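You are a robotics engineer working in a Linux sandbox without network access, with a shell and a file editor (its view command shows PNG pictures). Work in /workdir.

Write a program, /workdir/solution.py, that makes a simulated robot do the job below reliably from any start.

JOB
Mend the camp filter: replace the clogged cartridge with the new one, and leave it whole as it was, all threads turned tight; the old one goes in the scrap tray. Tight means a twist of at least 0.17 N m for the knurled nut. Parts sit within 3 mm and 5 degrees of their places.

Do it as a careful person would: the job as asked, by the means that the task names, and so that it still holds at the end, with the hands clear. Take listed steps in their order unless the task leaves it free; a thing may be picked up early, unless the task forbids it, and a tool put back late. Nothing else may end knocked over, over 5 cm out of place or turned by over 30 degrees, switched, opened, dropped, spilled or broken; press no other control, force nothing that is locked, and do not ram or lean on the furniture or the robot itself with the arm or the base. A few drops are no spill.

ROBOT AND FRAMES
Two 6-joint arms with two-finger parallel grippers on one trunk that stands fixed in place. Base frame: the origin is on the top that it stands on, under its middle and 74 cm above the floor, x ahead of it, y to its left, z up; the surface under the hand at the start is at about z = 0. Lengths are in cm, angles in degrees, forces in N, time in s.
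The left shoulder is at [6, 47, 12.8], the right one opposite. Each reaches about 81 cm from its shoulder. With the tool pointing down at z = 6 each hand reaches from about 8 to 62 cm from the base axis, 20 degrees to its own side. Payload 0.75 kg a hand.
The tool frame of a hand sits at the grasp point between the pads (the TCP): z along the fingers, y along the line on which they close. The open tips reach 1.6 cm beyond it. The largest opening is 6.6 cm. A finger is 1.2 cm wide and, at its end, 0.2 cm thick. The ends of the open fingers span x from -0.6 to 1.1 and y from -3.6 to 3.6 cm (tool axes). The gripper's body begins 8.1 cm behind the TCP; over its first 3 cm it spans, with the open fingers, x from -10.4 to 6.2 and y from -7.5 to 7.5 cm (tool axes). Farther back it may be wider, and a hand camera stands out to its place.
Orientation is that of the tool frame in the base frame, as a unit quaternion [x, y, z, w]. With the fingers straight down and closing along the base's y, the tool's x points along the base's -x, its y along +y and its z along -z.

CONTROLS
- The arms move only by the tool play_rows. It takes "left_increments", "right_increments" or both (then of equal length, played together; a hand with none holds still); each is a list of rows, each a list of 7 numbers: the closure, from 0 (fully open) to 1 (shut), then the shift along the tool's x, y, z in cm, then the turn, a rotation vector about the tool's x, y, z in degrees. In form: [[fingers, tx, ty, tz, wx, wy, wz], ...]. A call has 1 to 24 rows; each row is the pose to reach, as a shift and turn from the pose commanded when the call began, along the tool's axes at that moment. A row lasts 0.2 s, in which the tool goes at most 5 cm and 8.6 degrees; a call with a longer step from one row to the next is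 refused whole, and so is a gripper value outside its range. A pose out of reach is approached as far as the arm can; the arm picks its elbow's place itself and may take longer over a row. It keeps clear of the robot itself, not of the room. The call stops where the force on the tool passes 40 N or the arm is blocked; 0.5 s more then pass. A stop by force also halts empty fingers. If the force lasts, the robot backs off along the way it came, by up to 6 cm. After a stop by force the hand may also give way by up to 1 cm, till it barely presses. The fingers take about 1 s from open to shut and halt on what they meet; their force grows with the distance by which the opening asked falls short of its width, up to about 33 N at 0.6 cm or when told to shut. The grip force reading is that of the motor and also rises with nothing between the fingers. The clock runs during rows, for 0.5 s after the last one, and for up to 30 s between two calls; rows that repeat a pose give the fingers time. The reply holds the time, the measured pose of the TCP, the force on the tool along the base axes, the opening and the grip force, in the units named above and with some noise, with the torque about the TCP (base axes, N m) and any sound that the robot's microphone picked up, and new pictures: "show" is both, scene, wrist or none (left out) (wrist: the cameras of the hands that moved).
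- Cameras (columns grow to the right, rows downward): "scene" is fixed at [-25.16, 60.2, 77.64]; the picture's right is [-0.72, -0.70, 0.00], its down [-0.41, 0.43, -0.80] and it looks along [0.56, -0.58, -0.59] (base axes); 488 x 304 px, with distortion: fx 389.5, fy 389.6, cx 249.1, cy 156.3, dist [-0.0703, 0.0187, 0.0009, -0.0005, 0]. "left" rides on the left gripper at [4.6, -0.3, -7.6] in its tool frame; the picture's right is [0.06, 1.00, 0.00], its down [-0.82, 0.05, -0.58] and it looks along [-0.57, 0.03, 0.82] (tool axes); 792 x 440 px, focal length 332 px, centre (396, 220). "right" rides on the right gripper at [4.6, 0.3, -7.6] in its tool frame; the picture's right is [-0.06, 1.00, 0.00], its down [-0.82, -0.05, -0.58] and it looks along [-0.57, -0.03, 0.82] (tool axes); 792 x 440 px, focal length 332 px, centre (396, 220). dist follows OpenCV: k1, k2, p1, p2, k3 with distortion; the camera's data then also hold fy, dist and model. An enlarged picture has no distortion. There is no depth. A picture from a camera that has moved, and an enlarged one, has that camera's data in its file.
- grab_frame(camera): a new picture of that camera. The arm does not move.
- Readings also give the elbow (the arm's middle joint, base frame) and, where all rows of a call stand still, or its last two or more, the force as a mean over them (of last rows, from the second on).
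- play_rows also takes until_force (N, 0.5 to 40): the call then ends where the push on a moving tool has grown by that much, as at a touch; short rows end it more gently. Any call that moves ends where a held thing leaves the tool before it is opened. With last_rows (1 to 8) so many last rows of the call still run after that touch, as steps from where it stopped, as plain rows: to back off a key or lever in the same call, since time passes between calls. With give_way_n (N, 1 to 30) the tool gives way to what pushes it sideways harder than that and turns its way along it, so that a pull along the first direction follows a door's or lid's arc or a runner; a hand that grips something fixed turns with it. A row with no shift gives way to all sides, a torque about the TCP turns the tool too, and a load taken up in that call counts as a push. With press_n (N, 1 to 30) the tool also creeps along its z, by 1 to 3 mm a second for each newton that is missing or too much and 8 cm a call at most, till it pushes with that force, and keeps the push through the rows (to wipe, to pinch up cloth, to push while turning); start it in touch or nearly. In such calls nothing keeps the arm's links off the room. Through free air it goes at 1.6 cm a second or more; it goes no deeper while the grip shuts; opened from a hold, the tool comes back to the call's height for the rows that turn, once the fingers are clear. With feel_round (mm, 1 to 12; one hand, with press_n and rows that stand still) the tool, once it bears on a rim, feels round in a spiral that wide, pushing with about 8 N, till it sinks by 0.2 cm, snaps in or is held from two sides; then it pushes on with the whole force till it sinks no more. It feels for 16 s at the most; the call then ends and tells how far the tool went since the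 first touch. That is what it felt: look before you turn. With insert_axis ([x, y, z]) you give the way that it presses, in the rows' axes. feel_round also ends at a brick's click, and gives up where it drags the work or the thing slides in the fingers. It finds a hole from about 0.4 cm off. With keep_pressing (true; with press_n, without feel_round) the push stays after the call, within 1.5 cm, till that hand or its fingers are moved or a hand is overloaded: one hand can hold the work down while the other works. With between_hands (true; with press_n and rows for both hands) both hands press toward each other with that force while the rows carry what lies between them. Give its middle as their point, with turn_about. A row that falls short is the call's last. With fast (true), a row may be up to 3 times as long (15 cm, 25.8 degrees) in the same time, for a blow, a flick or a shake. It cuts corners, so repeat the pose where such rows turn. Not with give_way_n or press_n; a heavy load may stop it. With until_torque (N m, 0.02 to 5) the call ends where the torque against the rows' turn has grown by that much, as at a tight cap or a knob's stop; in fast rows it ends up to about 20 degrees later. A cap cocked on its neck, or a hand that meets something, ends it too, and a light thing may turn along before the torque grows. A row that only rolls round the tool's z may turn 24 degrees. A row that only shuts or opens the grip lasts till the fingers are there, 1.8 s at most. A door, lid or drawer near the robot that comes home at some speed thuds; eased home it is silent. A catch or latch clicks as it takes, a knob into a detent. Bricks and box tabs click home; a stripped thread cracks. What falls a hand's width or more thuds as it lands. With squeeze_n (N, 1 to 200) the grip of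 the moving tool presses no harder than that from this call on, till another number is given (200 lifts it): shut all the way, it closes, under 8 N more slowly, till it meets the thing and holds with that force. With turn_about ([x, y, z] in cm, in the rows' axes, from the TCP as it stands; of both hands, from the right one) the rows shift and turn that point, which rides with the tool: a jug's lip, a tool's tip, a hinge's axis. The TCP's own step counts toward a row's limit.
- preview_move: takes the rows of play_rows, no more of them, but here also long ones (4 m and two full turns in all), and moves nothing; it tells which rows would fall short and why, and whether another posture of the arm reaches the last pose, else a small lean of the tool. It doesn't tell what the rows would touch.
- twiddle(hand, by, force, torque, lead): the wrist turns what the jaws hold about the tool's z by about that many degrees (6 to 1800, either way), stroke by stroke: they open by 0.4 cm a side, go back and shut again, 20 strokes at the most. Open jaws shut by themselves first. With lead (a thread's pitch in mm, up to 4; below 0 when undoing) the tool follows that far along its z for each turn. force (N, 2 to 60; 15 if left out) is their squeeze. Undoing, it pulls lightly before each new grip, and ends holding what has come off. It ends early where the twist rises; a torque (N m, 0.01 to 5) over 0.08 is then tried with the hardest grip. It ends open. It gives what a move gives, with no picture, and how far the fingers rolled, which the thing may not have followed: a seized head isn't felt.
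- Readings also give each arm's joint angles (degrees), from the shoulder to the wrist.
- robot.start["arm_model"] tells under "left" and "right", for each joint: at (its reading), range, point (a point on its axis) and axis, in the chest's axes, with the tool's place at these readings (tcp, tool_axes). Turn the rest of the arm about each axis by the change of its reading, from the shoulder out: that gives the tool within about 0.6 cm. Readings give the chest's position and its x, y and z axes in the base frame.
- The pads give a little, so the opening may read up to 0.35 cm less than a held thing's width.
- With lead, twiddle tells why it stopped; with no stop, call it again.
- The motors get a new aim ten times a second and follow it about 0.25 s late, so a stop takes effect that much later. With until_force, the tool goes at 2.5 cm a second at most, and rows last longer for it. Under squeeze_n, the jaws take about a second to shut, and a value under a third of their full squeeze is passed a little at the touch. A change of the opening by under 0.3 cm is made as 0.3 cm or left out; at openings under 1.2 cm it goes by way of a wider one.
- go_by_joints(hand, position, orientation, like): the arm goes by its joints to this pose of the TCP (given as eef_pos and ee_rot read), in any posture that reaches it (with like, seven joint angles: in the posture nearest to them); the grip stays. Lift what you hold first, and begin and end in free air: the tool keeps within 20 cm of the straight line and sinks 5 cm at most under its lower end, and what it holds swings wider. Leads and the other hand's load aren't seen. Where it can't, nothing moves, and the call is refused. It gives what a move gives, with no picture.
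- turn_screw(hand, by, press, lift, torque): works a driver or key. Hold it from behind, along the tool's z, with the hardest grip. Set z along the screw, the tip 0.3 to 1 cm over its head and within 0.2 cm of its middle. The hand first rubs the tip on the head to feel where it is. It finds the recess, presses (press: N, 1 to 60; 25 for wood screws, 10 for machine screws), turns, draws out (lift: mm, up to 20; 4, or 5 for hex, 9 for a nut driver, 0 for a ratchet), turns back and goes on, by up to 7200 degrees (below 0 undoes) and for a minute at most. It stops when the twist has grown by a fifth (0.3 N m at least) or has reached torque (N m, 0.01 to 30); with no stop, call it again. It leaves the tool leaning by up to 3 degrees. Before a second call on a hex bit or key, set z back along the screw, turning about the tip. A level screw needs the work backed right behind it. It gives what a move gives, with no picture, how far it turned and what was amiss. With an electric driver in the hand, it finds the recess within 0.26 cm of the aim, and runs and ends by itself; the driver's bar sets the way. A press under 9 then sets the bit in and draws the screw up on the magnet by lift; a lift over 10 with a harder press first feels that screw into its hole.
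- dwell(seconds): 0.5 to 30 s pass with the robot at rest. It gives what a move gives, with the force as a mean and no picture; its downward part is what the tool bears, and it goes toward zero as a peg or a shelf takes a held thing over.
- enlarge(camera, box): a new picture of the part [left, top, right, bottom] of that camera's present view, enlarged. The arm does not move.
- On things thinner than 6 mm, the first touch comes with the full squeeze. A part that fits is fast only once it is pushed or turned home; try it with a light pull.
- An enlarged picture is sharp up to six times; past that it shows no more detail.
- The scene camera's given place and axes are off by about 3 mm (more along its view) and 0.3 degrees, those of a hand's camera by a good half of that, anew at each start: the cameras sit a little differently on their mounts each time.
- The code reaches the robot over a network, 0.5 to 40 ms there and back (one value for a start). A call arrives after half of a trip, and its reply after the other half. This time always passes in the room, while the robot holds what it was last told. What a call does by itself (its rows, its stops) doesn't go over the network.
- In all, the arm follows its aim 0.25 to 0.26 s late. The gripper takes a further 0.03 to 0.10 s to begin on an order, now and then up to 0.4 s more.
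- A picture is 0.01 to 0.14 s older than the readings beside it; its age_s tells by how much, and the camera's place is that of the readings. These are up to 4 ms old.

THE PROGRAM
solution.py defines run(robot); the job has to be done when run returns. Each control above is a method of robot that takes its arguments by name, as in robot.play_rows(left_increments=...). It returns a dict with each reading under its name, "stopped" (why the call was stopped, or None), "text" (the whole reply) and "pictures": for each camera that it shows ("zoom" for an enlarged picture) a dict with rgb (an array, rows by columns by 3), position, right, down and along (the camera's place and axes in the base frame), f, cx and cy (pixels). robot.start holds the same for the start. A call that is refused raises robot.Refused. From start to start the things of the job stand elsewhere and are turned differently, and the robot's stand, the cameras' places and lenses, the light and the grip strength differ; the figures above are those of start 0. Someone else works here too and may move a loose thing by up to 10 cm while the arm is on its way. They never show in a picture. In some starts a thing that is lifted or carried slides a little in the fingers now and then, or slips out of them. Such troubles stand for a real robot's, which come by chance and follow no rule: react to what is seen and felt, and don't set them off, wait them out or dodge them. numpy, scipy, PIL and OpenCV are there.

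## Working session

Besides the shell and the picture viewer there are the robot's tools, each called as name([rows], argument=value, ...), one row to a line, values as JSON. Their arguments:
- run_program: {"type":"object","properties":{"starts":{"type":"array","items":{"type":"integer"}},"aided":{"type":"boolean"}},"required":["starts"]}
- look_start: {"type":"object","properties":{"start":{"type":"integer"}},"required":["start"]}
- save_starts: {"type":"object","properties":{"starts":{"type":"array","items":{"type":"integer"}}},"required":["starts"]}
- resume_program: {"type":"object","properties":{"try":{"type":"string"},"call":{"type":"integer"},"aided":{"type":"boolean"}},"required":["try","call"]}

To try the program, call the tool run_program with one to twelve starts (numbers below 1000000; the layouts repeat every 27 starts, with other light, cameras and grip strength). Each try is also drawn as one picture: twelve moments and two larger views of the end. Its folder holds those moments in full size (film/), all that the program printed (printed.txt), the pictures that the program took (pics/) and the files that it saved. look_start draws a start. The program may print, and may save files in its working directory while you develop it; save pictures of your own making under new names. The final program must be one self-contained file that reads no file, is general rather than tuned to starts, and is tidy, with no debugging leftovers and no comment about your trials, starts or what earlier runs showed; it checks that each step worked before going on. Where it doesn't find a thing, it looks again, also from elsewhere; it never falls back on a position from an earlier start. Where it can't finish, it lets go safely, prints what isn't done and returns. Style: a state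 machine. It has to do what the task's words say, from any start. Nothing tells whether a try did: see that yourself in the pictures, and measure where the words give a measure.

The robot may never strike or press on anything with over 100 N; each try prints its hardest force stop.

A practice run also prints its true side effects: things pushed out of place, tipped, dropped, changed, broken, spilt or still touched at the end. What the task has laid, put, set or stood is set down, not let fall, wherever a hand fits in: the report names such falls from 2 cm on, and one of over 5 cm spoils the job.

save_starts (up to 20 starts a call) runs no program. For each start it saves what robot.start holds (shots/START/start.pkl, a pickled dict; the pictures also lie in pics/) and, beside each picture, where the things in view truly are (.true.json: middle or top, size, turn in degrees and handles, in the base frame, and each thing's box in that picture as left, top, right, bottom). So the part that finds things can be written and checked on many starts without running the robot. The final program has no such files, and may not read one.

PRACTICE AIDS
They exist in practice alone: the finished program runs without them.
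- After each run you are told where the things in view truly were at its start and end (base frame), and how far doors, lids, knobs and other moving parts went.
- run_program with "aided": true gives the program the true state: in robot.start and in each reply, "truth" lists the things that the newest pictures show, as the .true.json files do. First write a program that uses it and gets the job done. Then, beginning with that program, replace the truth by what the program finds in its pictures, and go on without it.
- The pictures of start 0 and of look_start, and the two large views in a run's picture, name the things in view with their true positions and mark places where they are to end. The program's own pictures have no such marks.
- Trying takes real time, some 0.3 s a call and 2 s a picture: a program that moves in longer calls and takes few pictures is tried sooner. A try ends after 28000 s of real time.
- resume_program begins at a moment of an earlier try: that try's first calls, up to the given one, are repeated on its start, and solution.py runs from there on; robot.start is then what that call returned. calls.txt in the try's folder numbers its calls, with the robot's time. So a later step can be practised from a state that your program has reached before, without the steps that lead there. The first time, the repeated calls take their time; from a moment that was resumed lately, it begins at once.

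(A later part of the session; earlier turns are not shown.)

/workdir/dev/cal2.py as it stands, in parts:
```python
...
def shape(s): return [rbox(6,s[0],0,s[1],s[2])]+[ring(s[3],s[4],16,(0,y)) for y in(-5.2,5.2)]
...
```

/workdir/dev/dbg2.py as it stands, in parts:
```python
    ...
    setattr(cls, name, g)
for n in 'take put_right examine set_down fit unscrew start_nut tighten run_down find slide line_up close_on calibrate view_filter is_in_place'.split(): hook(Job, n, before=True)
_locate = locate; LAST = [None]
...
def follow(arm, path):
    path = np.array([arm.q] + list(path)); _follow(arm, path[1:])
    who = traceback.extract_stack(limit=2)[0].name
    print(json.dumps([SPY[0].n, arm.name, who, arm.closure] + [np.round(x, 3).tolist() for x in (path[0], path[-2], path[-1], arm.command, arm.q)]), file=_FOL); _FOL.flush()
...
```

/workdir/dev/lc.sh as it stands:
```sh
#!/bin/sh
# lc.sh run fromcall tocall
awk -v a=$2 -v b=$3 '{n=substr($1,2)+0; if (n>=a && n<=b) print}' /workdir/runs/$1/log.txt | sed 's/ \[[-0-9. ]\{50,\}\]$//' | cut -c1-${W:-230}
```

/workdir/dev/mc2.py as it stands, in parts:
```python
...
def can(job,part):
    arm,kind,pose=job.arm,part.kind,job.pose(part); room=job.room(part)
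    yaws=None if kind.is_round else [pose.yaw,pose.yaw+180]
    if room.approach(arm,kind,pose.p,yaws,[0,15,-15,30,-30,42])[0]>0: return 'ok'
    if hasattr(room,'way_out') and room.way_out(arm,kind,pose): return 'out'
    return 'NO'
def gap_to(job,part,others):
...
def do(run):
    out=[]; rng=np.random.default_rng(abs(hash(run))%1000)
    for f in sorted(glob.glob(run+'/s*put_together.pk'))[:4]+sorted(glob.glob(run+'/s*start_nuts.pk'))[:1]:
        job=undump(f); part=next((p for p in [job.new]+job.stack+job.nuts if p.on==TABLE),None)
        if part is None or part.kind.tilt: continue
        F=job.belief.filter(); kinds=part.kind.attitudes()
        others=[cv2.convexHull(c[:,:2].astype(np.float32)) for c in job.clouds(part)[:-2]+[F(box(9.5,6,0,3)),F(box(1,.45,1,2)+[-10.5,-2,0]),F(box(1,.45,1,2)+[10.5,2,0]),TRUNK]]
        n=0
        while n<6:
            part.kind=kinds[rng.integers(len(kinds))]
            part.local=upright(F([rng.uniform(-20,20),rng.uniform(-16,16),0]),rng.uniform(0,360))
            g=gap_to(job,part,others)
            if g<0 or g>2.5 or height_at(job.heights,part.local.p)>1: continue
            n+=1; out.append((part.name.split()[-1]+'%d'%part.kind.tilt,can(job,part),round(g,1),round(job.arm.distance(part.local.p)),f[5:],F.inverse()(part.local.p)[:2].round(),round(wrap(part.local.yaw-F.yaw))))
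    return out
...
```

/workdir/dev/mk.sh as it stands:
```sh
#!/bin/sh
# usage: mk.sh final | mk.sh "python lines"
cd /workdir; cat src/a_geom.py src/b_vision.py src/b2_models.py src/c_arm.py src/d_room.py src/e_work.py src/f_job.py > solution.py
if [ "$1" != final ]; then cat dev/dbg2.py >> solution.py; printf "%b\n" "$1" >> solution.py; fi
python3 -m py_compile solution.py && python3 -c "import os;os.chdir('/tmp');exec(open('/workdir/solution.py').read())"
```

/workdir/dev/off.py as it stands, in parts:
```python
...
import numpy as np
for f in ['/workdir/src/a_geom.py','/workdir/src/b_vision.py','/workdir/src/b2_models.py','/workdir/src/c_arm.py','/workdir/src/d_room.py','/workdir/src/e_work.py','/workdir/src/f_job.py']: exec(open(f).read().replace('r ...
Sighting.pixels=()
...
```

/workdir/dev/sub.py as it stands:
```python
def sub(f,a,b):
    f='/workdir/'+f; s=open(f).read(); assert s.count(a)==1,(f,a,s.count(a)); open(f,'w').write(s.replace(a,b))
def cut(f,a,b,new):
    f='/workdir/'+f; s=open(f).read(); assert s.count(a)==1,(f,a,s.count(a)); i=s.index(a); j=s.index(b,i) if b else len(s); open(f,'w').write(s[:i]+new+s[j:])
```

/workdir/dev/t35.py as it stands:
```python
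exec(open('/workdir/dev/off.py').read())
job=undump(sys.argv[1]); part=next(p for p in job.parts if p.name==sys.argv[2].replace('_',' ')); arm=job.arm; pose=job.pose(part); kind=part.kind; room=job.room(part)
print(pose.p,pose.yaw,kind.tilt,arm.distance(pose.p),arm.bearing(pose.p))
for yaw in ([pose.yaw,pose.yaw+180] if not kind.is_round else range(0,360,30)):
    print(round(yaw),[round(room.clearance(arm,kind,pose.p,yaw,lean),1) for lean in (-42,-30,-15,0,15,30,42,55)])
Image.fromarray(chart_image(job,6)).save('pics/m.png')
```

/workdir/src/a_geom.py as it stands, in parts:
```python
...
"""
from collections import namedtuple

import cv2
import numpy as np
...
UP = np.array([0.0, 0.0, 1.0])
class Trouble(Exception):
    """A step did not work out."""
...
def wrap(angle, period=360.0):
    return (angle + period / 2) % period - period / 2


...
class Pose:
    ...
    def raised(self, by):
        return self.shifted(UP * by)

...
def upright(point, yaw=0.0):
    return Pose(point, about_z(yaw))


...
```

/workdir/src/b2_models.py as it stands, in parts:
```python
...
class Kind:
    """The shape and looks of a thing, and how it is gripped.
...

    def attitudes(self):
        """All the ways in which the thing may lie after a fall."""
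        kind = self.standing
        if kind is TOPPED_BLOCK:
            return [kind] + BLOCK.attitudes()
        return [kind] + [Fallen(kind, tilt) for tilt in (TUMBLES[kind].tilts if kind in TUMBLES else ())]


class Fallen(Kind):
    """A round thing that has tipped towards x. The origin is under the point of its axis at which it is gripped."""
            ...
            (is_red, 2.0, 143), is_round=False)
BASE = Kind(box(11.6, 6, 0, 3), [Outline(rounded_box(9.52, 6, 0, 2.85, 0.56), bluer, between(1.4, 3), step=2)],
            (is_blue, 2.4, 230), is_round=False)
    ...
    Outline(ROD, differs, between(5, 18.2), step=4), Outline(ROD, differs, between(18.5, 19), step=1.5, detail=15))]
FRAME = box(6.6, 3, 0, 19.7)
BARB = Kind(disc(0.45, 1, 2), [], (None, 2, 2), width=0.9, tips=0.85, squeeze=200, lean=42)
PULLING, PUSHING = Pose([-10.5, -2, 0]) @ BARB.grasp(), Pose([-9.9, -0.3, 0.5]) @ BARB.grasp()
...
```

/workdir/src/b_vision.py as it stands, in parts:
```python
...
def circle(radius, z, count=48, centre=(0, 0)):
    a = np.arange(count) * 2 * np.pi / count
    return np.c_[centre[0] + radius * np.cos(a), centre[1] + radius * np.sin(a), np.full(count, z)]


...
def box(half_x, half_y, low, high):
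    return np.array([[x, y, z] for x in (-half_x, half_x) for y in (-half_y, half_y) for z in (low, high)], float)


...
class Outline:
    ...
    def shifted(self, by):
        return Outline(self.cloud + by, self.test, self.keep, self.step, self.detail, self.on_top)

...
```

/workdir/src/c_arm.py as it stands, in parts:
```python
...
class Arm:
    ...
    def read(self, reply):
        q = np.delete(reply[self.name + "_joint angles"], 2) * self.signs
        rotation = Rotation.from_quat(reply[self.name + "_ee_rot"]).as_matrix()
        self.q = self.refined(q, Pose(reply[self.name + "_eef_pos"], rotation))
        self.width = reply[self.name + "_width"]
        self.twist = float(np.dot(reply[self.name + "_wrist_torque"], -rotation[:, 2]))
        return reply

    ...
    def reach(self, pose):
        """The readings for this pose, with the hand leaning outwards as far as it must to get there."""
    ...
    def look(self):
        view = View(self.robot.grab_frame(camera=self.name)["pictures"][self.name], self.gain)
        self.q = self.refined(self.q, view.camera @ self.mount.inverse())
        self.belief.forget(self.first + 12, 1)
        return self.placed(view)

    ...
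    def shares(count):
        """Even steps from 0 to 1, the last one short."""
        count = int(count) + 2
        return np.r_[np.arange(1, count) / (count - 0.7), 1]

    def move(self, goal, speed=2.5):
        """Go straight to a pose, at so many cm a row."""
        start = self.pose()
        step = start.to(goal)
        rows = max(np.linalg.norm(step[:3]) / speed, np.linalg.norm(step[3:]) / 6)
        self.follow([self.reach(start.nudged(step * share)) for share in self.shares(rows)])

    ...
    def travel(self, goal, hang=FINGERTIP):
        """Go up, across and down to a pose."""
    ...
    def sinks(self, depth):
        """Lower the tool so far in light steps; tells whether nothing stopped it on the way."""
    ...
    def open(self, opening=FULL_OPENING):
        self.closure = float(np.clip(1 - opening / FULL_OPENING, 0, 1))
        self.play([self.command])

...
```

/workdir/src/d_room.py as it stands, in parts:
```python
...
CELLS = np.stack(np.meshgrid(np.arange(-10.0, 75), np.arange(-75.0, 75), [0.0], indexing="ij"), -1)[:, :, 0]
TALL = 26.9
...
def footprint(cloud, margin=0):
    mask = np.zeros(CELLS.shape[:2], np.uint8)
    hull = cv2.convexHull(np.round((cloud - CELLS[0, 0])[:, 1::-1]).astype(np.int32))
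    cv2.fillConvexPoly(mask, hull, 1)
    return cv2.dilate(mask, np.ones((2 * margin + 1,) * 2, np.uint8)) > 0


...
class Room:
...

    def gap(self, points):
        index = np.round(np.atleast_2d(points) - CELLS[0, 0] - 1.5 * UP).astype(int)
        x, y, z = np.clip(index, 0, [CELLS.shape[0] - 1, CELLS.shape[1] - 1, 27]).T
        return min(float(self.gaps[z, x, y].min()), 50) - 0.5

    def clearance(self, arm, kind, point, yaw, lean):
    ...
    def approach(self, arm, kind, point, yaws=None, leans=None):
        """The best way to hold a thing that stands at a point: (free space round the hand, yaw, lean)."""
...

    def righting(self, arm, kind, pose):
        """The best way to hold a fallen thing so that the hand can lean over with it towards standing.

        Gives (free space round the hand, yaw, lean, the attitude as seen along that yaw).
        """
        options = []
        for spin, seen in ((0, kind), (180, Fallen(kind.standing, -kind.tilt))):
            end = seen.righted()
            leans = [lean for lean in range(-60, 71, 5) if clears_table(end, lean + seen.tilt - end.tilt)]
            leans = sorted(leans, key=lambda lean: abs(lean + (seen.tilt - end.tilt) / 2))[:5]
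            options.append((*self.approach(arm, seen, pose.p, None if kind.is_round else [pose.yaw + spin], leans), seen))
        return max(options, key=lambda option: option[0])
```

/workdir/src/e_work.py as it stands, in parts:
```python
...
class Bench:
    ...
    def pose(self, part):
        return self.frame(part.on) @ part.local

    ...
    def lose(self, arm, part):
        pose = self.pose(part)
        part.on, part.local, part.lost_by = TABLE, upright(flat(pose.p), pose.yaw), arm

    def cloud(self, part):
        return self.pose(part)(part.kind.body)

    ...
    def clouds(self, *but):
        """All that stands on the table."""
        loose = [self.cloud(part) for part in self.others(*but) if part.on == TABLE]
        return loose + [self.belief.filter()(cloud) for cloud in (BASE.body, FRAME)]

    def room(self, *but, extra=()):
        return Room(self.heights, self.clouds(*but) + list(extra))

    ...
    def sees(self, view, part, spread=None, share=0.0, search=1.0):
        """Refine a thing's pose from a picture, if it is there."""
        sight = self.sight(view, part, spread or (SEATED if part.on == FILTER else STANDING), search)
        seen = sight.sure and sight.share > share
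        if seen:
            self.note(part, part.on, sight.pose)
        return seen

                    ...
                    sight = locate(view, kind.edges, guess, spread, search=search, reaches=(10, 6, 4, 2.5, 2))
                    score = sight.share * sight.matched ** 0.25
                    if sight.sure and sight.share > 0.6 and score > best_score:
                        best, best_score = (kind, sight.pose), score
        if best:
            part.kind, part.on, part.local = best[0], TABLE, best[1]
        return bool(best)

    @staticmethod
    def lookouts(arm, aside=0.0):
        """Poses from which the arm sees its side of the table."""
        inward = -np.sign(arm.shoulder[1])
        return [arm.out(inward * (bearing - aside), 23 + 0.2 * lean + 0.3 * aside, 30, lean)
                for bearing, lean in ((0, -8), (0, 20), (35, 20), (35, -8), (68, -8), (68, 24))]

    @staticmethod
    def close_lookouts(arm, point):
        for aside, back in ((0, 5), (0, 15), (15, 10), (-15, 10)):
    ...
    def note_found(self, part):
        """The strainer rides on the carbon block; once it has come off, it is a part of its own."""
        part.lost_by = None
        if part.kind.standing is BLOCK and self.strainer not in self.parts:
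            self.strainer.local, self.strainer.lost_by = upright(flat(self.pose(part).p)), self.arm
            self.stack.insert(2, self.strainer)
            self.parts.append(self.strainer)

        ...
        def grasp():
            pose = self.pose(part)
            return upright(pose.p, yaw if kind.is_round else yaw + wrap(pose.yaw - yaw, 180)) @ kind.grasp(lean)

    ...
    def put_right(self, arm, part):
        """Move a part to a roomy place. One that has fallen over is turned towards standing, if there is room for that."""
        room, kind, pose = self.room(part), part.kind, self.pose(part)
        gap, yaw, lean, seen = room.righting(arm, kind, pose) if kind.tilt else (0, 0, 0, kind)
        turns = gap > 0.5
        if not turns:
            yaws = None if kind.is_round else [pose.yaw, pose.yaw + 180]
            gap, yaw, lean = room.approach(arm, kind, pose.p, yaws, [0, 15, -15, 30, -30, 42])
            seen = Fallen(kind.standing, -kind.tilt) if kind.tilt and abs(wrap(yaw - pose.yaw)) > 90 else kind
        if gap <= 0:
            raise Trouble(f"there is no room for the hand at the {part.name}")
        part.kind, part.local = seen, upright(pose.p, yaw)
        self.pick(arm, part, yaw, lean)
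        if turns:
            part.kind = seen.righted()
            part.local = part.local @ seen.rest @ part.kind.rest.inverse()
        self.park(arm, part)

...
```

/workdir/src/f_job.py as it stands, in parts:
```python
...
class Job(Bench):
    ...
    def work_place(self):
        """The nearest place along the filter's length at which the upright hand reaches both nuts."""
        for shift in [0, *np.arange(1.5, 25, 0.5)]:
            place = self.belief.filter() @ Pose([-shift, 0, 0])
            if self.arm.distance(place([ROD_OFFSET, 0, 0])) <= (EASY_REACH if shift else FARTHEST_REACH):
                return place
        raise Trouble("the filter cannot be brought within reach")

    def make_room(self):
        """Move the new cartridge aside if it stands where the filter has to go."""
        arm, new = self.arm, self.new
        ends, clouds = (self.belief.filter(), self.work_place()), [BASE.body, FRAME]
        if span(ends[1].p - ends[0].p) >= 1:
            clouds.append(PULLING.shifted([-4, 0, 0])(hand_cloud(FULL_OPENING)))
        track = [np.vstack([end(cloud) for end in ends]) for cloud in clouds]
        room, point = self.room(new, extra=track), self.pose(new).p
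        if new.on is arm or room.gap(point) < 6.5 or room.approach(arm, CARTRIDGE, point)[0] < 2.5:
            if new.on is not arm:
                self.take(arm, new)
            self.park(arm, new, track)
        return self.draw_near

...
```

View /workdir/pics/m3.png

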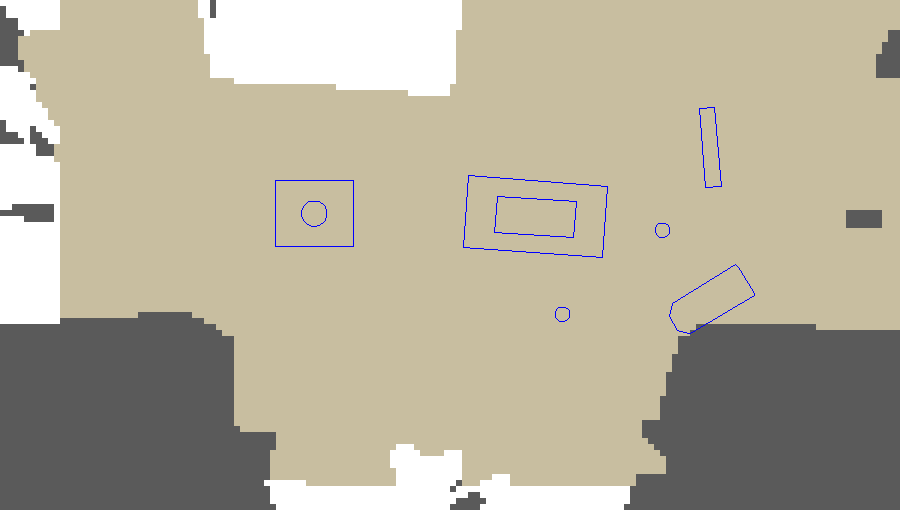

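```bash
cd /workdir && python3 - <<'E'
exec(open('dev/sub.py').read())
sub('src/a_geom.py','from collections import namedtuple\n','from collections import namedtuple\nfrom copy import copy\n')
sub('src/b2_models.py','''    def attitudes(self):''','''    def straddled(self):
        """The same thing, not between the fingertips but under them."""
        kind = copy(self)
        kind.opening, kind.bite = 0.6 * self.width, 0.0
        kind.tips = self.height - 0.1 * self.width * bool(self.tilt)
        return kind

    def attitudes(self):''')
sub('src/d_room.py','''    def righting(self, arm, kind, pose):''','''    def squeeze_in(self, arm, kind, pose):
        """The best way to get at a thing, with any lean of the hand."""
        yaws = [pose.yaw + spin for spin in range(0, 360, 15 if kind.is_round else 180)]
        return self.approach(arm, kind, pose.p, yaws, [0, 15, -15, 30, -30, 42])

    def way_out(self, outline):
        """The direction in which a thing with this outline gets into the open soonest."""
        return max(circle(1, 0, 24), key=lambda way: sum(self.gaps_at(outline + far * way).clip(max=3).mean() for far in (2, 4, 6)))

    def righting(self, arm, kind, pose):''')
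sub('src/d_room.py','''    def gap(self, points):
        index = np.round(np.atleast_2d(points) - CELLS[0, 0] - 1.5 * UP).astype(int)
        x, y, z = np.clip(index, 0, [CELLS.shape[0] - 1, CELLS.shape[1] - 1, 27]).T
        return min(float(self.gaps[z, x, y].min()), 50) - 0.5
''','''    def gaps_at(self, points):
        index = np.round(np.atleast_2d(points) - CELLS[0, 0] - 1.5 * UP).astype(int)
        x, y, z = np.clip(index, 0, [CELLS.shape[0] - 1, CELLS.shape[1] - 1, 27]).T
        return self.gaps[z, x, y].clip(max=50) - 0.5

    def gap(self, points):
        return float(self.gaps_at(points).min())
''')
s=open('dev/mc2.py').read()
a=s.index("    yaws=None"); b=s.index("    return 'NO'")
s=s[:a]+"""    if room.squeeze_in(arm,kind,pose)[0]>0: return 'ok'
    if kind.height<kind.width+1 and room.squeeze_in(arm,kind.straddled(),pose)[0]>0: return 'out'
"""+s[b:]
open('dev/mc2.py','w').write(s)
E
time PYTHONHASHSEED=0 python3 dev/mc2.py 40
```

```text
block0 [54, 5, 3]
block155 [15, 5, 8]
block90 [20, 6, 10]
cartridge0 [74, 0, 3]
cartridge90 [31, 16, 8]
dome0 [69, 0, 1]
dome90 [34, 11, 5]
nut0 [16, 2, 5]
nut180 [16, 4, 10]
nut42 [7, 7, 17]
nut90 [11, 13, 12]
ring0 [53, 6, 6]
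ring90 [21, 16, 30]
630 118
cartridge90 NO 1.8 59 033_start10/s0405_put_together.pk [17.  5.] -149
cartridge90 NO 1.0 57 033_start10/s0405_put_together.pk [  3. -12.] -44
block0 NO 0.5 58 033_start10/s0473_put_together.pk [12. -1.] -163
dome0 NO 0.6 60 033_start10/s0507_put_together.pk [  9. -10.] 165
nut42 NO 0.4 56 033_start10/s0591_start_nuts.pk [11. -1.] 50
nut90 NO 2.4 61 033_start10/s0591_start_nuts.pk [13. -7.] 80
cartridge90 NO 0.0 60 033_start12/s0397_put_together.pk [12. -6.] 75
cartridge90 NO 1.2 61 033_start12/s0397_put_together.pk [ 10. -10.] 60
ring90 NO 0.0 53 033_start12/s0430_put_together.pk [11.  6.] 78
block90 NO 0.2 52 033_start12/s0463_put_together.pk [11.  8.] 2
nut42 NO 2.2 59 033_start12/s0722_start_nuts.pk [ 8. -9.] 136
nut42 NO 0.7 57 033_start12/s0722_start_nuts.pk [14.  1.] 123
nut42 NO 0.1 31 033_start12/s0722_start_nuts.pk [-20.   3.] 165
ring0 NO 0.1 41 033_start13/s0441_put_together.pk [-13.  -4.] 53
ring90 NO 1.1 53 033_start13/s0441_put_together.pk [ 0. -9.] 150
ring90 NO 1.8 53 033_start13/s0441_put_together.pk [-1. -9.] 141
block90 NO 0.6 52 033_start13/s0490_put_together.pk [-2. -9.] 64
nut180 NO 0.6 57 033_start13/s0616_start_nuts.pk [13.  3.] -75
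nut90 NO 1.2 44 033_start13/s0616_start_nuts.pk [-11.  -6.] 11
nut0 NO 2.3 61 033_start13/s0616_start_nuts.pk [13. -6.] 92
ring90 NO 2.2 60 033_start15/s0435_put_together.pk [12. -5.] 13
ring90 NO 0.5 35 033_start15/s0435_put_together.pk [-11.   5.] -163
dome90 NO 1.2 43 033_start15/s0504_put_together.pk [-0. 10.] -180
nut42 NO 0.4 33 033_start15/s0594_start_nuts.pk [-20.  -3.] 11
nut180 NO 0.1 35 033_start15/s0594_start_nuts.pk [-11.   4.] 133
nut42 NO 0.5 58 033_start15/s0594_start_nuts.pk [13.  1.] -3
ring90 NO 1.4 37 033_start19/s0445_put_together.pk [-13.   1.] 28
ring90 NO 0.0 56 033_start19/s0445_put_together.pk [ 5. -7.] 122
block155 NO 0.9 34 033_start19/s0483_put_together.pk [-13.   6.] 74
dome90 NO 1.0 62 033_start19/s0517_put_together.pk [ 10. -11.] 36
nut42 NO 1.3 59 033_start19/s0617_start_nuts.pk [12. -2.] -60
nut90 NO 1.2 36 033_start19/s0617_start_nuts.pk [-12.   4.] -74
nut180 NO 0.2 58 033_start23/s0592_start_nuts.pk [ 9. -7.] 143
ring90 NO 0.3 43 033_start24/s0409_put_together.pk [-10.  -7.] 68
ring90 NO 0.1 36 033_start24/s0428_put_together.pk [-8.  7.] -70
block155 NO 1.9 47 033_start24/s0460_put_together.pk [ 5. 10.] -14
nut180 NO 0.8 39 033_start24/s0647_start_nuts.pk [-12.  -4.] -14
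nut90 NO 2.0 56 033_start24/s0647_start_nuts.pk [13.  6.] 115
nut42 NO 0.3 49 033_start24/s0647_start_nuts.pk [-2. -8.] -136
nut42 NO 2.3 60 033_start24/s0647_start_nuts.pk [ 10. -10.] 66
real	0m15.172s
user	0m29.549s
sys	0m0.131s
```

```bash
cd /workdir && grep -n "FRAME\|BASE.body" src/*.py dev/*.py | grep -v "^dev/t[0-9]" ; python3 - <<'E'
exec(open('dev/sub.py').read())
sub('src/b2_models.py','BASE = Kind(box(11.6, 6, 0, 3),','BASE = Kind(box(9.6, 6, 0, 3),')
sub('src/b2_models.py','FRAME = box(6.6, 3, 0, 19.7)\n','FILTER_BULK = [BASE.body, box(6.6, 3, 0, 19.7)] + [box(1.1, 0.6, 0, 2.1) + [10.6 * end, 2 * end, 0] for end in (-1, 1)]\n')
sub('src/e_work.py','for cloud in (BASE.body, FRAME)]','for cloud in FILTER_BULK]')
sub('src/f_job.py','self.work_place()), [BASE.body, FRAME]','self.work_place()), list(FILTER_BULK)')
sub('src/e_work.py','''        """The strainer rides on the carbon block; once it has come off, it is a part of its own."""
        part.lost_by = None
''','''        """There is table round what was found. The strainer rides on the carbon block till it comes off."""
        part.lost_by = None
        self.heights[footprint(self.cloud(part), 4) & (self.heights < TALL)] = 0
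''')
cut('src/e_work.py','''        if not turns:
            yaws = None if kind.is_round''','''        part.kind, part.local = seen''','''        if not turns:
            gap, yaw, lean = room.squeeze_in(arm, kind, pose)
            seen = Fallen(kind.standing, -kind.tilt) if kind.tilt and abs(wrap(yaw - pose.yaw)) > 90 else kind
        if gap <= 0:
            return self.draw_clear(arm, part, room)
''')
sub('src/e_work.py','''    @staticmethod
    def touch_down(arm):''','''    def draw_clear(self, arm, part, room):
        """Set the fingertips on a low thing that they cannot get round, and draw it into the open."""
        kind = part.kind.straddled()
        gap, yaw, lean = room.squeeze_in(arm, kind, self.pose(part))
        if gap <= 0 or kind.height > kind.width + 1:
            raise Trouble(f"there is no room for the hand at the {part.name}")
        arm.open(kind.opening)
        arm.travel(upright(self.pose(part).p, yaw).raised(3) @ kind.grasp(lean))
        self.sees(arm.look(), part)
        arm.move(upright(self.pose(part).p, yaw).raised(0.4) @ kind.grasp(lean), speed=0.6)
        arm.sinks(0.9)
        start, way = arm.pose().raised(-0.3), 4 * room.way_out(self.cloud(part) * [1, 1, 0])
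        arm.follow([arm.reach(start.shifted(share * way)) for share in arm.shares(14)])
        part.local = part.local.shifted(way)
        self.lose(arm, part)

    @staticmethod
    def touch_down(arm):''')
s=open('dev/mc2.py').read().replace("job.clouds(part)[:-2]","job.clouds(part)[:-4]"); open('dev/mc2.py','w').write(s)
s=open('dev/dbg2.py').read().replace("'take put_right examine","'take put_right draw_clear examine"); open('dev/dbg2.py','w').write(s)
E
time PYTHONHASHSEED=0 python3 dev/mc2.py 0;  python3 dev/t35.py $(ls runs/040_start104/*recover.pk | tail -1) new_cartridge; ls runs/040_start104/*.pk; W=170 dev/lc.sh 040_start104 50 100
```

```text
src/b2_models.py:144:FRAME = box(6.6, 3, 0, 19.7)
src/e_work.py:73:        return loose + [self.belief.filter()(cloud) for cloud in (BASE.body, FRAME)]
src/f_job.py:91:        ends, clouds = (self.belief.filter(), self.work_place()), [BASE.body, FRAME]
block0 [57, 2, 3]
block155 [15, 8, 5]
block90 [25, 3, 8]
cartridge0 [74, 0, 3]
cartridge90 [38, 9, 8]
dome0 [69, 0, 1]
dome90 [36, 9, 5]
nut0 [15, 5, 3]
nut180 [20, 5, 5]
nut42 [10, 6, 15]
nut90 [20, 9, 7]
ring0 [59, 2, 4]
ring90 [33, 20, 14]
630 81
[ 19.44 -11.85  -0.14] 124.99206297905617 90.0 37.6477535841775 69.06587519689357
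125 [-0.5, -0.5, -0.5, -0.5, -0.5, -0.5, -0.5, -0.5]
305 [-0.5, -0.5, -0.5, -0.5, -0.5, -0.5, -0.5, -0.5]
runs/040_start104/s0000_survey.pk
runs/040_start104/s0047_make_room.pk
runs/040_start104/s0060_recover.pk
runs/040_start104/s0077_make_room.pk
runs/040_start104/s0079_recover.pk
runs/040_start104/s0090_make_room.pk
runs/040_start104/s0092_recover.pk
runs/040_start104/s0103_make_room.pk
runs/040_start104/s0105_give_up.pk
[53 58s]   sees new cartridge True 153/0.87 [ 23.68 -17.62   0.01] tilt [0.05 0.03] true [23.3, -17.7, 4.3] tilt 0 err [0.38 0.08 0.01]
[55 60s]   sees new cartridge True 191/0.85 [ 23.74 -17.65   0.04] tilt [0.08 0.04] true [23.3, -17.7, 4.3] tilt 0 err [0.45 0.05 0.04]
[56 61s]   settled [-0.    0.02  0.03] [ 0.06 -0.1   0.08]
[57 63s]   shut 4.0 20.9 F [6.6, 8.7, 0.6]
[59 64s]  sees new cartridge True 133/0.76 [ 0.3  -0.02  6.38] tilt [-0.09 -0.09] true [23.2, -17.8, 5.3] tilt 0 err [0.52 0.13 0.02]
[60 66s]    ROBOT: play_rows stopped in row 5 (right hand): the held thing left the tool; the commanded pose is now the measured one ['stopped in row 5 (right hand): the 
[60 66s] !! TROUBLE the right arm was stopped: stopped in row 5 (right hand): the held thing left the tool; the commanded pose is now the measured one play < follow < fol
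[60 66s] == STATE recover 22:20:46
[70 77s] view_filter
[72 79s]  filter r True 148/0.96 F [26.86  0.23] 91.3 err [-0.14  0.23] 1.3 tilt 0
[72 79s] find r new cartridge
[74 80s]  spot new cartridge True as 90 125 [ 19.39 -11.82   0.  ] true [19.5, -12.1, 2.1] tilt 90 err [-0.    0.11  0.  ]
[74 80s]  examine r new cartridge 
[77 82s]   spot new cartridge True as 90 125 [ 19.37 -11.76  -0.03] true [19.5, -12.1, 2.1] tilt 90 err [-0.02  0.17 -0.03]
[77 82s] == STATE make_room 22:20:59
[77 82s] take r new cartridge
[77 82s]  find r new cartridge
[79 85s]   sees new cartridge True 137/0.99 [ 19.49 -11.84  -0.09] tilt [ 0. -0.] true [19.5, -12.1, 2.1] tilt 90 err [ 0.1   0.1  -0.09]
[79 85s]  put_right r new cartridge
[79 85s] !! TROUBLE there is no room for the hand at the new cartridge put_right < take < make_room
[79 85s] == STATE recover 22:21:01
[88 95s] view_filter
[90 96s]  filter r True 177/0.96 F [26.84  0.26] 91.5 err [-0.16  0.26] 1.5 tilt 0
[90 96s] == STATE make_room 22:21:08
[90 96s] take r new cartridge
[90 96s]  find r new cartridge
[92 97s]   sees new cartridge True 136/0.99 [ 19.44 -11.85  -0.14] tilt [ 0.01 -0.01] true [19.5, -12.1, 2.1] tilt 90 err [ 0.06  0.09 -0.14]
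[92 97s]  put_right r new cartridge
[92 97s] !! TROUBLE there is no room for the hand at the new cartridge put_right < take < make_room
[92 97s] == STATE recover 22:21:10
real	0m13.329s
user	0m25.923s
sys	0m0.139s
```

```bash
cd /workdir && dev/mk.sh "RESUME='040_start104/s0077_make_room.pk'; STOP_AT='take_apart'" && echo ok
```

```text
ok
```

resume_program(try="040_start104", call=77, aided=true)

```text
start 104: the program ran to its end; ended at 245 s after 111 calls; force stops 0; side effects: wf base was pushed out of place; picture: runs/041_start104/film.png
truly, at the start (base frame, cm): new cartridge middle [23.3, -17.7, 4.3], turned -155.0 degrees; carbon block middle [27.0, 0.0, 13.2], turned -90.0 degrees; strainer disc middle [27.0, 0.0, 14.5], turned -90.0 degrees; filter dome middle [27.0, 0.0, 10.0], turned -90.0 degrees; yoke bar middle [27.0, 0.0, 17.5], turned -90.0 degrees; knurled nut middle [27.0, 5.2, 18.8], turned -90.0 degrees; knurled nut middle [27.0, -5.2, 18.8], turned -90.0 degrees; clogged cartridge middle [27.0, 0.0, 8.1], turned -90.0 degrees; scrap top [28.0, 27.0, 0.4], turned -90.0 degrees; scrap tray middle [28.0, 27.0, 1.3], turned -90.0 degrees; filter leaflet middle [56.1, 29.8, 13.3], turned -83.0 degrees; filter base middle [27.0, 0.0, 9.4], turned -90.0 degrees
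truly, at the end (base frame, cm): new cartridge middle [48.3, -38.1, 4.3], turned -38.0 degrees; seal ring middle [27.3, -8.3, 11.2], turned -93.0 degrees; carbon block middle [27.3, -8.3, 13.2], turned -93.0 degrees; strainer disc middle [27.3, -8.3, 14.5], turned -93.0 degrees; filter dome middle [27.3, -8.3, 10.0], turned -93.0 degrees; yoke bar middle [27.3, -8.3, 17.5], turned -93.0 degrees; knurled nut middle [27.6, -3.1, 18.8], turned -93.0 degrees; knurled nut middle [27.0, -13.5, 18.8], turned -93.0 degrees; clogged cartridge middle [27.3, -8.3, 8.1], turned -93.0 degrees; scrap top [28.0, 27.0, 0.4], turned -90.0 degrees; filter base middle [27.3, -8.3, 9.4], turned -93.0 degrees; scrap tray middle [28.0, 27.0, 1.3], turned -90.0 degrees; filter leaflet middle [56.1, 29.8, 13.3], turned -83.0 degrees
calls 188 clock 244.5
```

```bash
cd /workdir && W=170 dev/lc.sh 041_start104 77 165; python3 - <<'E'
exec(open('dev/sub.py').read())
E
ls runs/039_start14/*.pk | tail -9; dev/mk.sh "RESUME='039_start14/s0496_put_together.pk'; STOP_AT='start_nuts'"
```

```text
[77 82s] == STATE make_room 23:12:30
[77 82s] take r new cartridge
[77 82s]  find r new cartridge
[79 84s]   sees new cartridge True 136/0.98 [ 19.47 -11.84  -0.09] tilt [ 0. -0.] true [19.5, -12.1, 2.1] tilt 90 err [ 0.09  0.09 -0.09]
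[79 84s]  put_right r new cartridge
[79 84s]   draw_clear r new cartridge <<run_path>.Room object at 0x7eff602065d0>
[83 90s]    sees new cartridge True 176/0.85 [ 19.76 -11.72   0.08] tilt [-0.  0.] true [19.5, -12.1, 2.1] tilt 90 err [0.38 0.21 0.08]
[85 92s]    nod 0.45 -> 0.29 z 5.57 F [-3.2, -4.8, 3.3]
[86 94s]    nod 0.45 -> 0.04 z 5.54 F [-0.9, -3.9, 7.8]
[88 98s]  find r new cartridge
[91 103s]   spot new cartridge True as 90 130 [ 16.62 -11.19  -0.13] true [16.7, -11.4, 2.1] tilt 90 err [ 0.05  0.05 -0.13]
[91 103s]   examine r new cartridge 
[94 105s]    spot new cartridge True as 90 130 [ 16.52 -11.09  -0.09] true [16.7, -11.4, 2.1] tilt 90 err [-0.05  0.16 -0.09]
[94 105s]  put_right r new cartridge
[94 105s]   close_on r new cartridge 310.21 15
[98 114s]    sees new cartridge True 281/0.92 [ 16.85 -11.37  -0.03] tilt [-0.  0.] true [16.7, -11.4, 2.1] tilt 90 err [ 0.28 -0.12 -0.03]
[100 117s]    sees new cartridge True 425/0.92 [ 16.93 -11.33  -0.01] tilt [ 0.01 -0.01] true [16.7, -11.4, 2.1] tilt 90 err [ 0.36 -0.08 -0.01]
[101 118s]    settled [-0.02 -0.03 -0.02] [-0.13  0.02 -0.01]
[102 120s]    shut 3.96 20.0 F [-1.0, -1.0, 2.0]
[104 121s]   sees new cartridge True 356/0.90 [ 0.75 -0.02  2.43] tilt [ 0.14 -0.21] true [16.7, -11.3, 3.2] tilt 90 err [ 0.28 -0.08  0.  ]
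[104 121s]   measure True new cartridge [ 0.75 -0.02  2.43] [-0.26  0.   -0.97] true [16.7, -11.3, 3.2] tilt 90 err [ 0.28 -0.08  0.  ]
[105 124s]   set_down r new cartridge [ 41.61 -24.75   0.  ] -118.00
[110 131s]    sees new cartridge True 362/0.90 [ 0.75 -0.02  2.43] tilt [-0.07 -0.35] true [41.1, -25.1, 5.2] tilt 90 err [0.41 0.3  0.15]
[110 131s]    measure True new cartridge [ 0.75 -0.02  2.43] [-0.26  0.   -0.97] true [41.1, -25.1, 5.2] tilt 90 err [0.41 0.3  0.15]
[112 133s]    nod 0.45 -> 0.01 z 2.68 F [-6.9, -4.6, 8.0]
[115 138s]  find r new cartridge
[118 145s]   spot new cartridge True as 90 63 [ 42.54 -24.82  -0.  ] true [42.1, -25.6, 2.1] tilt 90 err [ 0.35  0.6  -0.  ]
[118 145s]   examine r new cartridge 
[121 147s]    spot new cartridge True as 90 63 [ 42.42 -24.79   0.25] true [42.1, -25.6, 2.1] tilt 90 err [0.23 0.63 0.25]
[121 147s]  put_right r new cartridge
[121 147s]   close_on r new cartridge 62.50 -35
[125 154s]    sees new cartridge True 297/0.98 [ 42.63 -25.15   0.09] tilt [-0. -0.] true [42.1, -25.6, 2.1] tilt 90 err [0.44 0.27 0.09]
[127 157s]    sees new cartridge True 337/0.87 [ 42.73 -25.21   0.05] tilt [-0.   -0.01] true [42.1, -25.6, 2.1] tilt 90 err [0.53 0.22 0.05]
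[128 158s]    settled [-0.01 -0.   -0.07] [-0.17  0.11  0.03]
[129 160s]    shut 3.96 19.8 F [-2.6, -2.0, -0.5]
[131 161s]   sees new cartridge True 304/0.88 [-0.97 -0.02  2.13] tilt [-0.07 -0.08] true [42.3, -25.6, 3.1] tilt 90 err [0.49 0.28 0.02]
[131 161s]   measure True new cartridge [-0.97 -0.02  2.13] [ 0.58 -0.   -0.82] true [42.3, -25.6, 3.1] tilt 90 err [0.49 0.28 0.02]
[132 163s]   set_down r new cartridge [ 33.13 -30.05   0.  ] -118.00
[137 174s]    measure True new cartridge [ 3.87 -0.01  3.53] [-0.77  0.   -0.64] true [32.6, -30.2, 7.2] tilt 4 err [0.38 0.23 0.17]
[139 177s]    nod 0.45 -> -0.00 z 5.46 F [-4.4, -4.1, 11.0]
[142 182s]  find r new cartridge
[146 190s]   spot new cartridge True as 0 28 [ 33.17 -29.56   0.06] true [32.8, -30.0, 4.3] tilt 0 err [0.37 0.44 0.06]
[146 190s]   examine r new cartridge 
[149 191s]    spot new cartridge True as 0 30 [ 33.14 -29.47   0.13] true [32.8, -30.0, 4.3] tilt 0 err [0.34 0.53 0.13]
[149 191s]  close_on r new cartridge 32.86 0.00
[153 195s]   sees new cartridge True 156/0.88 [ 33.4  -29.8    0.13] tilt [0.05 0.01] true [32.8, -30.0, 4.3] tilt 0 err [0.61 0.2  0.13]
[155 198s]   sees new cartridge True 202/0.89 [ 33.45 -29.82   0.17] tilt [0.08 0.03] true [32.8, -30.0, 4.3] tilt 0 err [0.65 0.18 0.17]
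[156 199s]   settled [-0.09 -0.07  0.05] [-0.13  0.22  0.08]
[157 200s]   shut 4.0 19.9 F [7.1, 4.0, 0.0]
[159 202s]  sees new cartridge True 154/0.89 [ 0.15 -0.02  6.43] tilt [-0.11 -0.11] true [32.8, -30.0, 5.4] tilt 0 err [0.63 0.17 0.13]
[160 204s] set_down r new cartridge [ 49.03 -37.86   0.  ] 12.00
[163 208s]  sees new cartridge True 156/0.90 [ 0.15 -0.02  6.43] tilt [0.15 0.13] true [48.3, -38.1, 7.5] tilt 0 err [0.74 0.24 0.12]
[165 211s]  nod 0.45 -> 0.07 z 6.58 F [-8.6, -0.6, 7.2]
runs/039_start14/s0417_put_together.pk
runs/039_start14/s0449_put_together.pk
runs/039_start14/s0470_recover.pk
runs/039_start14/s0497_put_together.pk
runs/039_start14/s0499_recover.pk
runs/039_start14/s0514_put_together.pk
runs/039_start14/s0517_recover.pk
runs/039_start14/s0532_put_together.pk
runs/039_start14/s0535_give_up.pk
```

```bash
cd /workdir && dev/mk.sh "RESUME='040_start101/s0515_put_together.pk'; STOP_AT='start_nuts'"
```

```text
(no output)
```

resume_program(try="040_start101", call=515, aided=true)

```text
start 101: the program ran to its end; ended at 766 s after 86 calls; force stops 0; side effects: wf base was pushed out of place; picture: runs/042_start101/film.png
truly, at the start (base frame, cm): new cartridge middle [48.8, -18.1, 4.3], turned -131.0 degrees; seal ring middle [37.0, 5.0, 11.2], turned -90.0 degrees; carbon block middle [37.0, 5.0, 13.2], turned -90.0 degrees; strainer disc middle [37.0, 5.0, 14.5], turned -90.0 degrees; filter dome middle [37.0, 5.0, 10.0], turned -90.0 degrees; yoke bar middle [37.0, 5.0, 17.5], turned -90.0 degrees; knurled nut middle [37.0, 10.2, 18.8], turned -90.0 degrees; knurled nut middle [37.0, -0.2, 18.8], turned -90.0 degrees; clogged cartridge middle [37.0, 5.0, 8.1], turned -90.0 degrees; scrap top [38.0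, 32.0, 0.4], turned -90.0 degrees; filter base middle [37.0, 5.0, 9.4], turned -90.0 degrees; scrap tray middle [38.0, 32.0, 1.3], turned -90.0 degrees; filter leaflet middle [56.7, 28.3, 13.3], turned -95.0 degrees
truly, at the end (base frame, cm): new cartridge middle [37.2, -14.5, 8.1], turned -114.0 degrees; carbon block middle [37.1, -14.5, 13.2], turned -94.0 degrees; strainer disc middle [37.2, -14.5, 14.5], turned -94.0 degrees; filter dome middle [37.1, -14.5, 10.0], turned -94.0 degrees; yoke bar middle [37.3, -14.4, 17.5], turned -94.0 degrees; knurled nut middle [35.6, -36.0, 0.9], turned -109.0 degrees; knurled nut middle [20.6, -21.0, 0.9], turned -3.0 degrees; clogged cartridge middle [37.6, 32.1, 4.7], turned -39.0 degrees; scrap top [38.1, 32.0, 0.4], turned -90.0 degrees; filter base middle [37.2, -14.4, 9.4], turned -94.0 degrees; scrap tray middle [38.1, 32.0, 1.3], turned -90.0 degrees; filter leaflet middle [56.7, 28.3, 13.3], turned -95.0 degrees
calls 601 clock 765.8
```

```bash
cd /workdir && W=170 dev/lc.sh 042_start101 530 560; grep TROUBLE runs/042_start101/log.txt; dev/mk.sh "RESUME='039_start12/s0607_put_together.pk'; STOP_AT='start_nuts'\n_f=Job.find\ndef _find(j,a,p):\n    p.lost_by = p.lost_by or (a if p.kind.tilt else None); return _f(j,a,p)\nJob.find=_find"
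```

```text
[530 688s] fit dome
[531 688s]  sees dome True 259/0.89 [ 1.3  -0.01 11.53] tilt [-0.16 -0.08] true [31.1, -50.5, 27.9] tilt 0 err [ 0.47 -0.22  0.04]
[535 693s]  filter r True 81/1.00 F [ 37.63 -14.42] 86.6 err [ 0.43 -0.02] 0.6 tilt 0
[535 693s]  sees dome True 251/0.89 [ 1.29 -0.01 11.53] tilt [-0.01  0.29] true [37.3, -14.5, 23.9] tilt 0 err [ 0.4  -0.03 -0.01]
[535 693s]  line_up dome 51.51 12 [0. 0. 0.]
[537 694s]   filter r True 87/1.00 F [ 37.63 -14.42] 86.6 err [ 0.43 -0.02] 0.6 tilt 0
[537 694s]   sees dome True 251/0.90 [ 1.3  -0.01 11.52] tilt [0.21 0.06] true [37.1, -14.4, 22.5] tilt 0 err [ 0.47 -0.03  0.03]
[538 695s]   settled [ 0.06 -0.03 -0.1 ] [-0.11 -0.   -0.02]
[539 696s]  nod 0.45 -> 0.44 z 26.40 F [-4.0, -4.2, -1.5]
[540 697s]  nod 0.45 -> 0.52 z 25.89 F [-6.8, -6.3, -3.6]
[540 697s]  line_up dome 51.51 0.80 [0. 0. 0.]
[542 700s]   filter r True 266/0.88 F [ 37.63 -14.43] 86.6 err [ 0.43 -0.03] 0.6 tilt 0
[542 700s]   sees dome True 177/0.69 [ 1.25 -0.03 11.56] tilt [0.17 0.24] true [37.2, -14.4, 11.4] tilt 0 err [ 0.46 -0.06  0.02]
[546 707s]   settled [-0.02 -0.04 -0.1 ] [-0.25  0.13 -0.08]
[547 708s]  nod 0.45 -> 0.43 z 15.24 F [-7.0, -6.3, -1.1]
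[548 709s]  nod 0.45 -> 0.42 z 14.82 F [-2.7, -2.8, 0.5]
[549 710s]  nod 0.45 -> 0.18 z 14.64 F [-7.6, -7.4, 2.0]
[550 711s]  nod 0.45 -> 0.01 z 14.63 F [-4.8, -3.9, 6.9]
[552 712s]  filter r True 349/0.91 F [ 37.64 -14.43] 86.6 err [ 0.44 -0.03] 0.6 tilt 0
[552 712s]  sees dome True 167/0.66 [ 1.26 -0.02 11.56] tilt [0.65 0.82] true [37.2, -14.4, 10.0] tilt 1 err [ 0.43 -0.08 -0.  ]
[555 716s]  filter r True 230/0.93 F [ 37.63 -14.44] 86.6 err [ 0.43 -0.04] 0.6 tilt 0
[555 716s]  sees dome True 99/0.67 [-0.08  0.06  2.95] tilt [-0.02 -0.02] true [37.1, -14.5, 10.0] tilt 0 err [ 0.46 -0.02 -0.05]
[555 716s]  strainer shows True
[555 716s] == STATE put_together 23:26:46
[555 716s] take r yoke
[555 716s]  find r yoke
[558 720s]   sees yoke True 116/1.00 [ 49.85 -43.87  -0.26] tilt [-0.01 -0.  ] true [49.3, -43.8, 0.5] tilt 0 err [ 0.55 -0.07 -0.26] yaw err 0.1
[558 720s]  close_on r yoke 4.06 0.00
```

resume_program(try="039_start12", call=607, aided=true)

```text
start 12: the program ran to its end; ended at 931 s after 114 calls; force stops 4, the hardest at 50 N; side effects: wf base was pushed out of place; picture: runs/043_start12/film.png
truly, at the start (base frame, cm): new cartridge middle [37.7, -22.7, 4.3], turned 168.0 degrees; carbon block middle [37.0, -5.0, 13.2], turned -90.0 degrees; strainer disc middle [37.0, -5.0, 14.5], turned -90.0 degrees; filter dome middle [37.0, -5.0, 10.0], turned -90.0 degrees; yoke bar middle [37.0, -5.0, 17.5], turned -90.0 degrees; knurled nut middle [37.0, 0.2, 18.8], turned -90.0 degrees; knurled nut middle [37.0, -10.2, 18.8], turned -90.0 degrees; clogged cartridge middle [37.0, -5.0, 8.1], turned -90.0 degrees; scrap top [38.0, 22.0, 0.4], turned -90.0 degrees; filter base middle [37.0, -5.0, 9.4], turned -90.0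 degrees; scrap tray middle [38.0, 22.0, 1.3], turned -90.0 degrees
truly, at the end (base frame, cm): new cartridge middle [37.3, -15.0, 8.1], turned -89.0 degrees; seal ring middle [37.3, -14.9, 11.2], turned -98.0 degrees; carbon block middle [37.2, -15.0, 13.2], turned -93.0 degrees; strainer disc middle [37.3, -14.9, 14.5], turned -93.0 degrees; filter dome middle [23.7, -44.1, 3.0], turned 33.0 degrees; yoke bar middle [49.1, -43.7, 0.5], turned -174.0 degrees; knurled nut middle [37.7, -31.7, 1.1], turned -16.0 degrees; knurled nut middle [21.1, -19.6, 0.9], turned -3.0 degrees; clogged cartridge middle [37.7, 22.0, 4.7], turned -40.0 degrees; scrap top [38.0, 22.0, 0.4], turned -90.0 degrees; scrap tray middle [38.0, 22.0, 1.3], turned -90.0 degrees; filter base middle [37.3, -14.9, 9.4], turned -93.0 degrees
Setback: the right arm was stopped: stopped in row 5 (right hand): the force on the tool passed its limit at 49 N (the readings are from after the stop) (hand on the robot's body); the commanded pose is now the measured one
Setback: the right arm was stopped: stopped in row 5 (right hand): the force on the tool passed its limit at 47 N (the readings are from after the stop) (hand on the robot's body); the commanded pose is now the measured one
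Setback: the right arm was stopped: stopped in row 5 (right hand): the force on the tool passed its limit at 50 N (the readings are from after the stop) (hand on the robot's body); the commanded pose is now the measured one
Setback: the right arm was stopped: stopped in row 5 (right hand): the force on the tool passed its limit at 46 N (the readings are from after the stop) (hand on the robot's body); the commanded pose is now the measured one
Not done: the dome is not on the filter
Not done: the yoke is not on the filter
Not done: the near nut is not on the filter
Not done: the far nut is not on the filter
Not done: the filter is not back where it stood
calls 721 clock 930.5
```

```bash
cd /workdir && W=200 dev/lc.sh 043_start12 607 650; ls runs/043_start12/film
```

```text
[607 781s] == STATE put_together 23:40:33
[607 781s] take r dome
[607 781s]  find r dome
[611 786s]   spot dome True as 90 122 [ 23.07 -42.17   0.04] true [23.7, -44.1, 3.0] tilt 90 err [ 0.42  0.23 -0.01]
[611 786s]   examine r dome 
[614 787s]    spot dome True as 90 122 [ 23.11 -42.16   0.05] true [23.7, -44.1, 3.0] tilt 90 err [ 0.46  0.24 -0.  ]
[614 787s]  put_right r dome
[614 787s]   close_on r dome 301.56 55
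[618 795s]    sees dome True 90/0.92 [ 23.   -42.02   0.08] tilt [ 0.01 -0.02] true [23.7, -44.1, 3.0] tilt 90 err [0.35 0.38 0.02]
[619 796s]    nod 0.47 -> 0.24 z 8.81 F [-3.3, -6.4, 3.1]
[620 797s]    nod 0.45 -> 0.31 z 8.50 F [-3.4, -6.0, 3.4]
[620 797s]    settled [-0.04 -0.09 -0.07] [-1.46  1.29 -0.37]
[621 799s]      ROBOT: play_rows stopped in row 5 (right hand): the force on the tool passed its limit at 49 N (the readings are from after the stop) (hand on the robot's body); the commanded pose is 
[621 799s] !! TROUBLE the right arm was stopped: stopped in row 5 (right hand): the force on the tool passed its limit at 49 N (the readings are from after the stop) (hand on the robot's body); the co
[621 799s] == STATE recover 23:40:45
[631 810s] view_filter
[633 814s]  filter r True 178/0.90 F [ 38.26 -14.8 ] 86.0 err [0.96 0.1 ] -1.0 tilt 0
[633 814s] is_in_place carbon block
[637 818s]  filter r True 289/0.97 F [ 38.21 -14.87] 85.8 err [0.91 0.03] -1.2 tilt 0
[637 818s]  sees carbon block True 227/0.87 [-0.07 -0.   11.62] tilt [0.01 0.01] true [37.2, -15.0, 13.2] tilt 0 err [1.01 0.06 0.12]
[637 818s] == STATE put_together 23:40:57
[637 818s] take r dome
[637 818s]  find r dome
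[640 822s]   spot dome True as 90 122 [ 23.07 -42.2    0.05] true [23.7, -44.1, 3.0] tilt 90 err [0.41 0.2  0.  ]
[640 822s]   examine r dome 
[643 823s]    spot dome True as 90 122 [ 23.08 -42.2    0.03] true [23.7, -44.1, 3.0] tilt 90 err [ 0.43  0.2  -0.02]
[643 823s]  put_right r dome
[643 823s]   close_on r dome 301.53 55
[647 831s]    sees dome True 89/0.92 [ 23.   -42.08   0.08] tilt [ 0.01 -0.01] true [23.7, -44.1, 3.0] tilt 90 err [0.35 0.32 0.03]
[648 832s]    nod 0.47 -> 0.27 z 8.79 F [-4.9, -5.5, 3.4]
[649 833s]    nod 0.40 -> 0.20 z 8.58 F [-3.9, -4.5, 4.5]
[650 835s]    settled [-0.08 -0.01 -0.24] [-0.81  2.05 -0.09]
00_0s.png
01_35s.png
02_70s.png
03_112s.png
04_160s.png
05_231s.png
06_321s.png
07_446s.png
08_611s.png
09_714s.png
10_835s.png
11_931s.png
```

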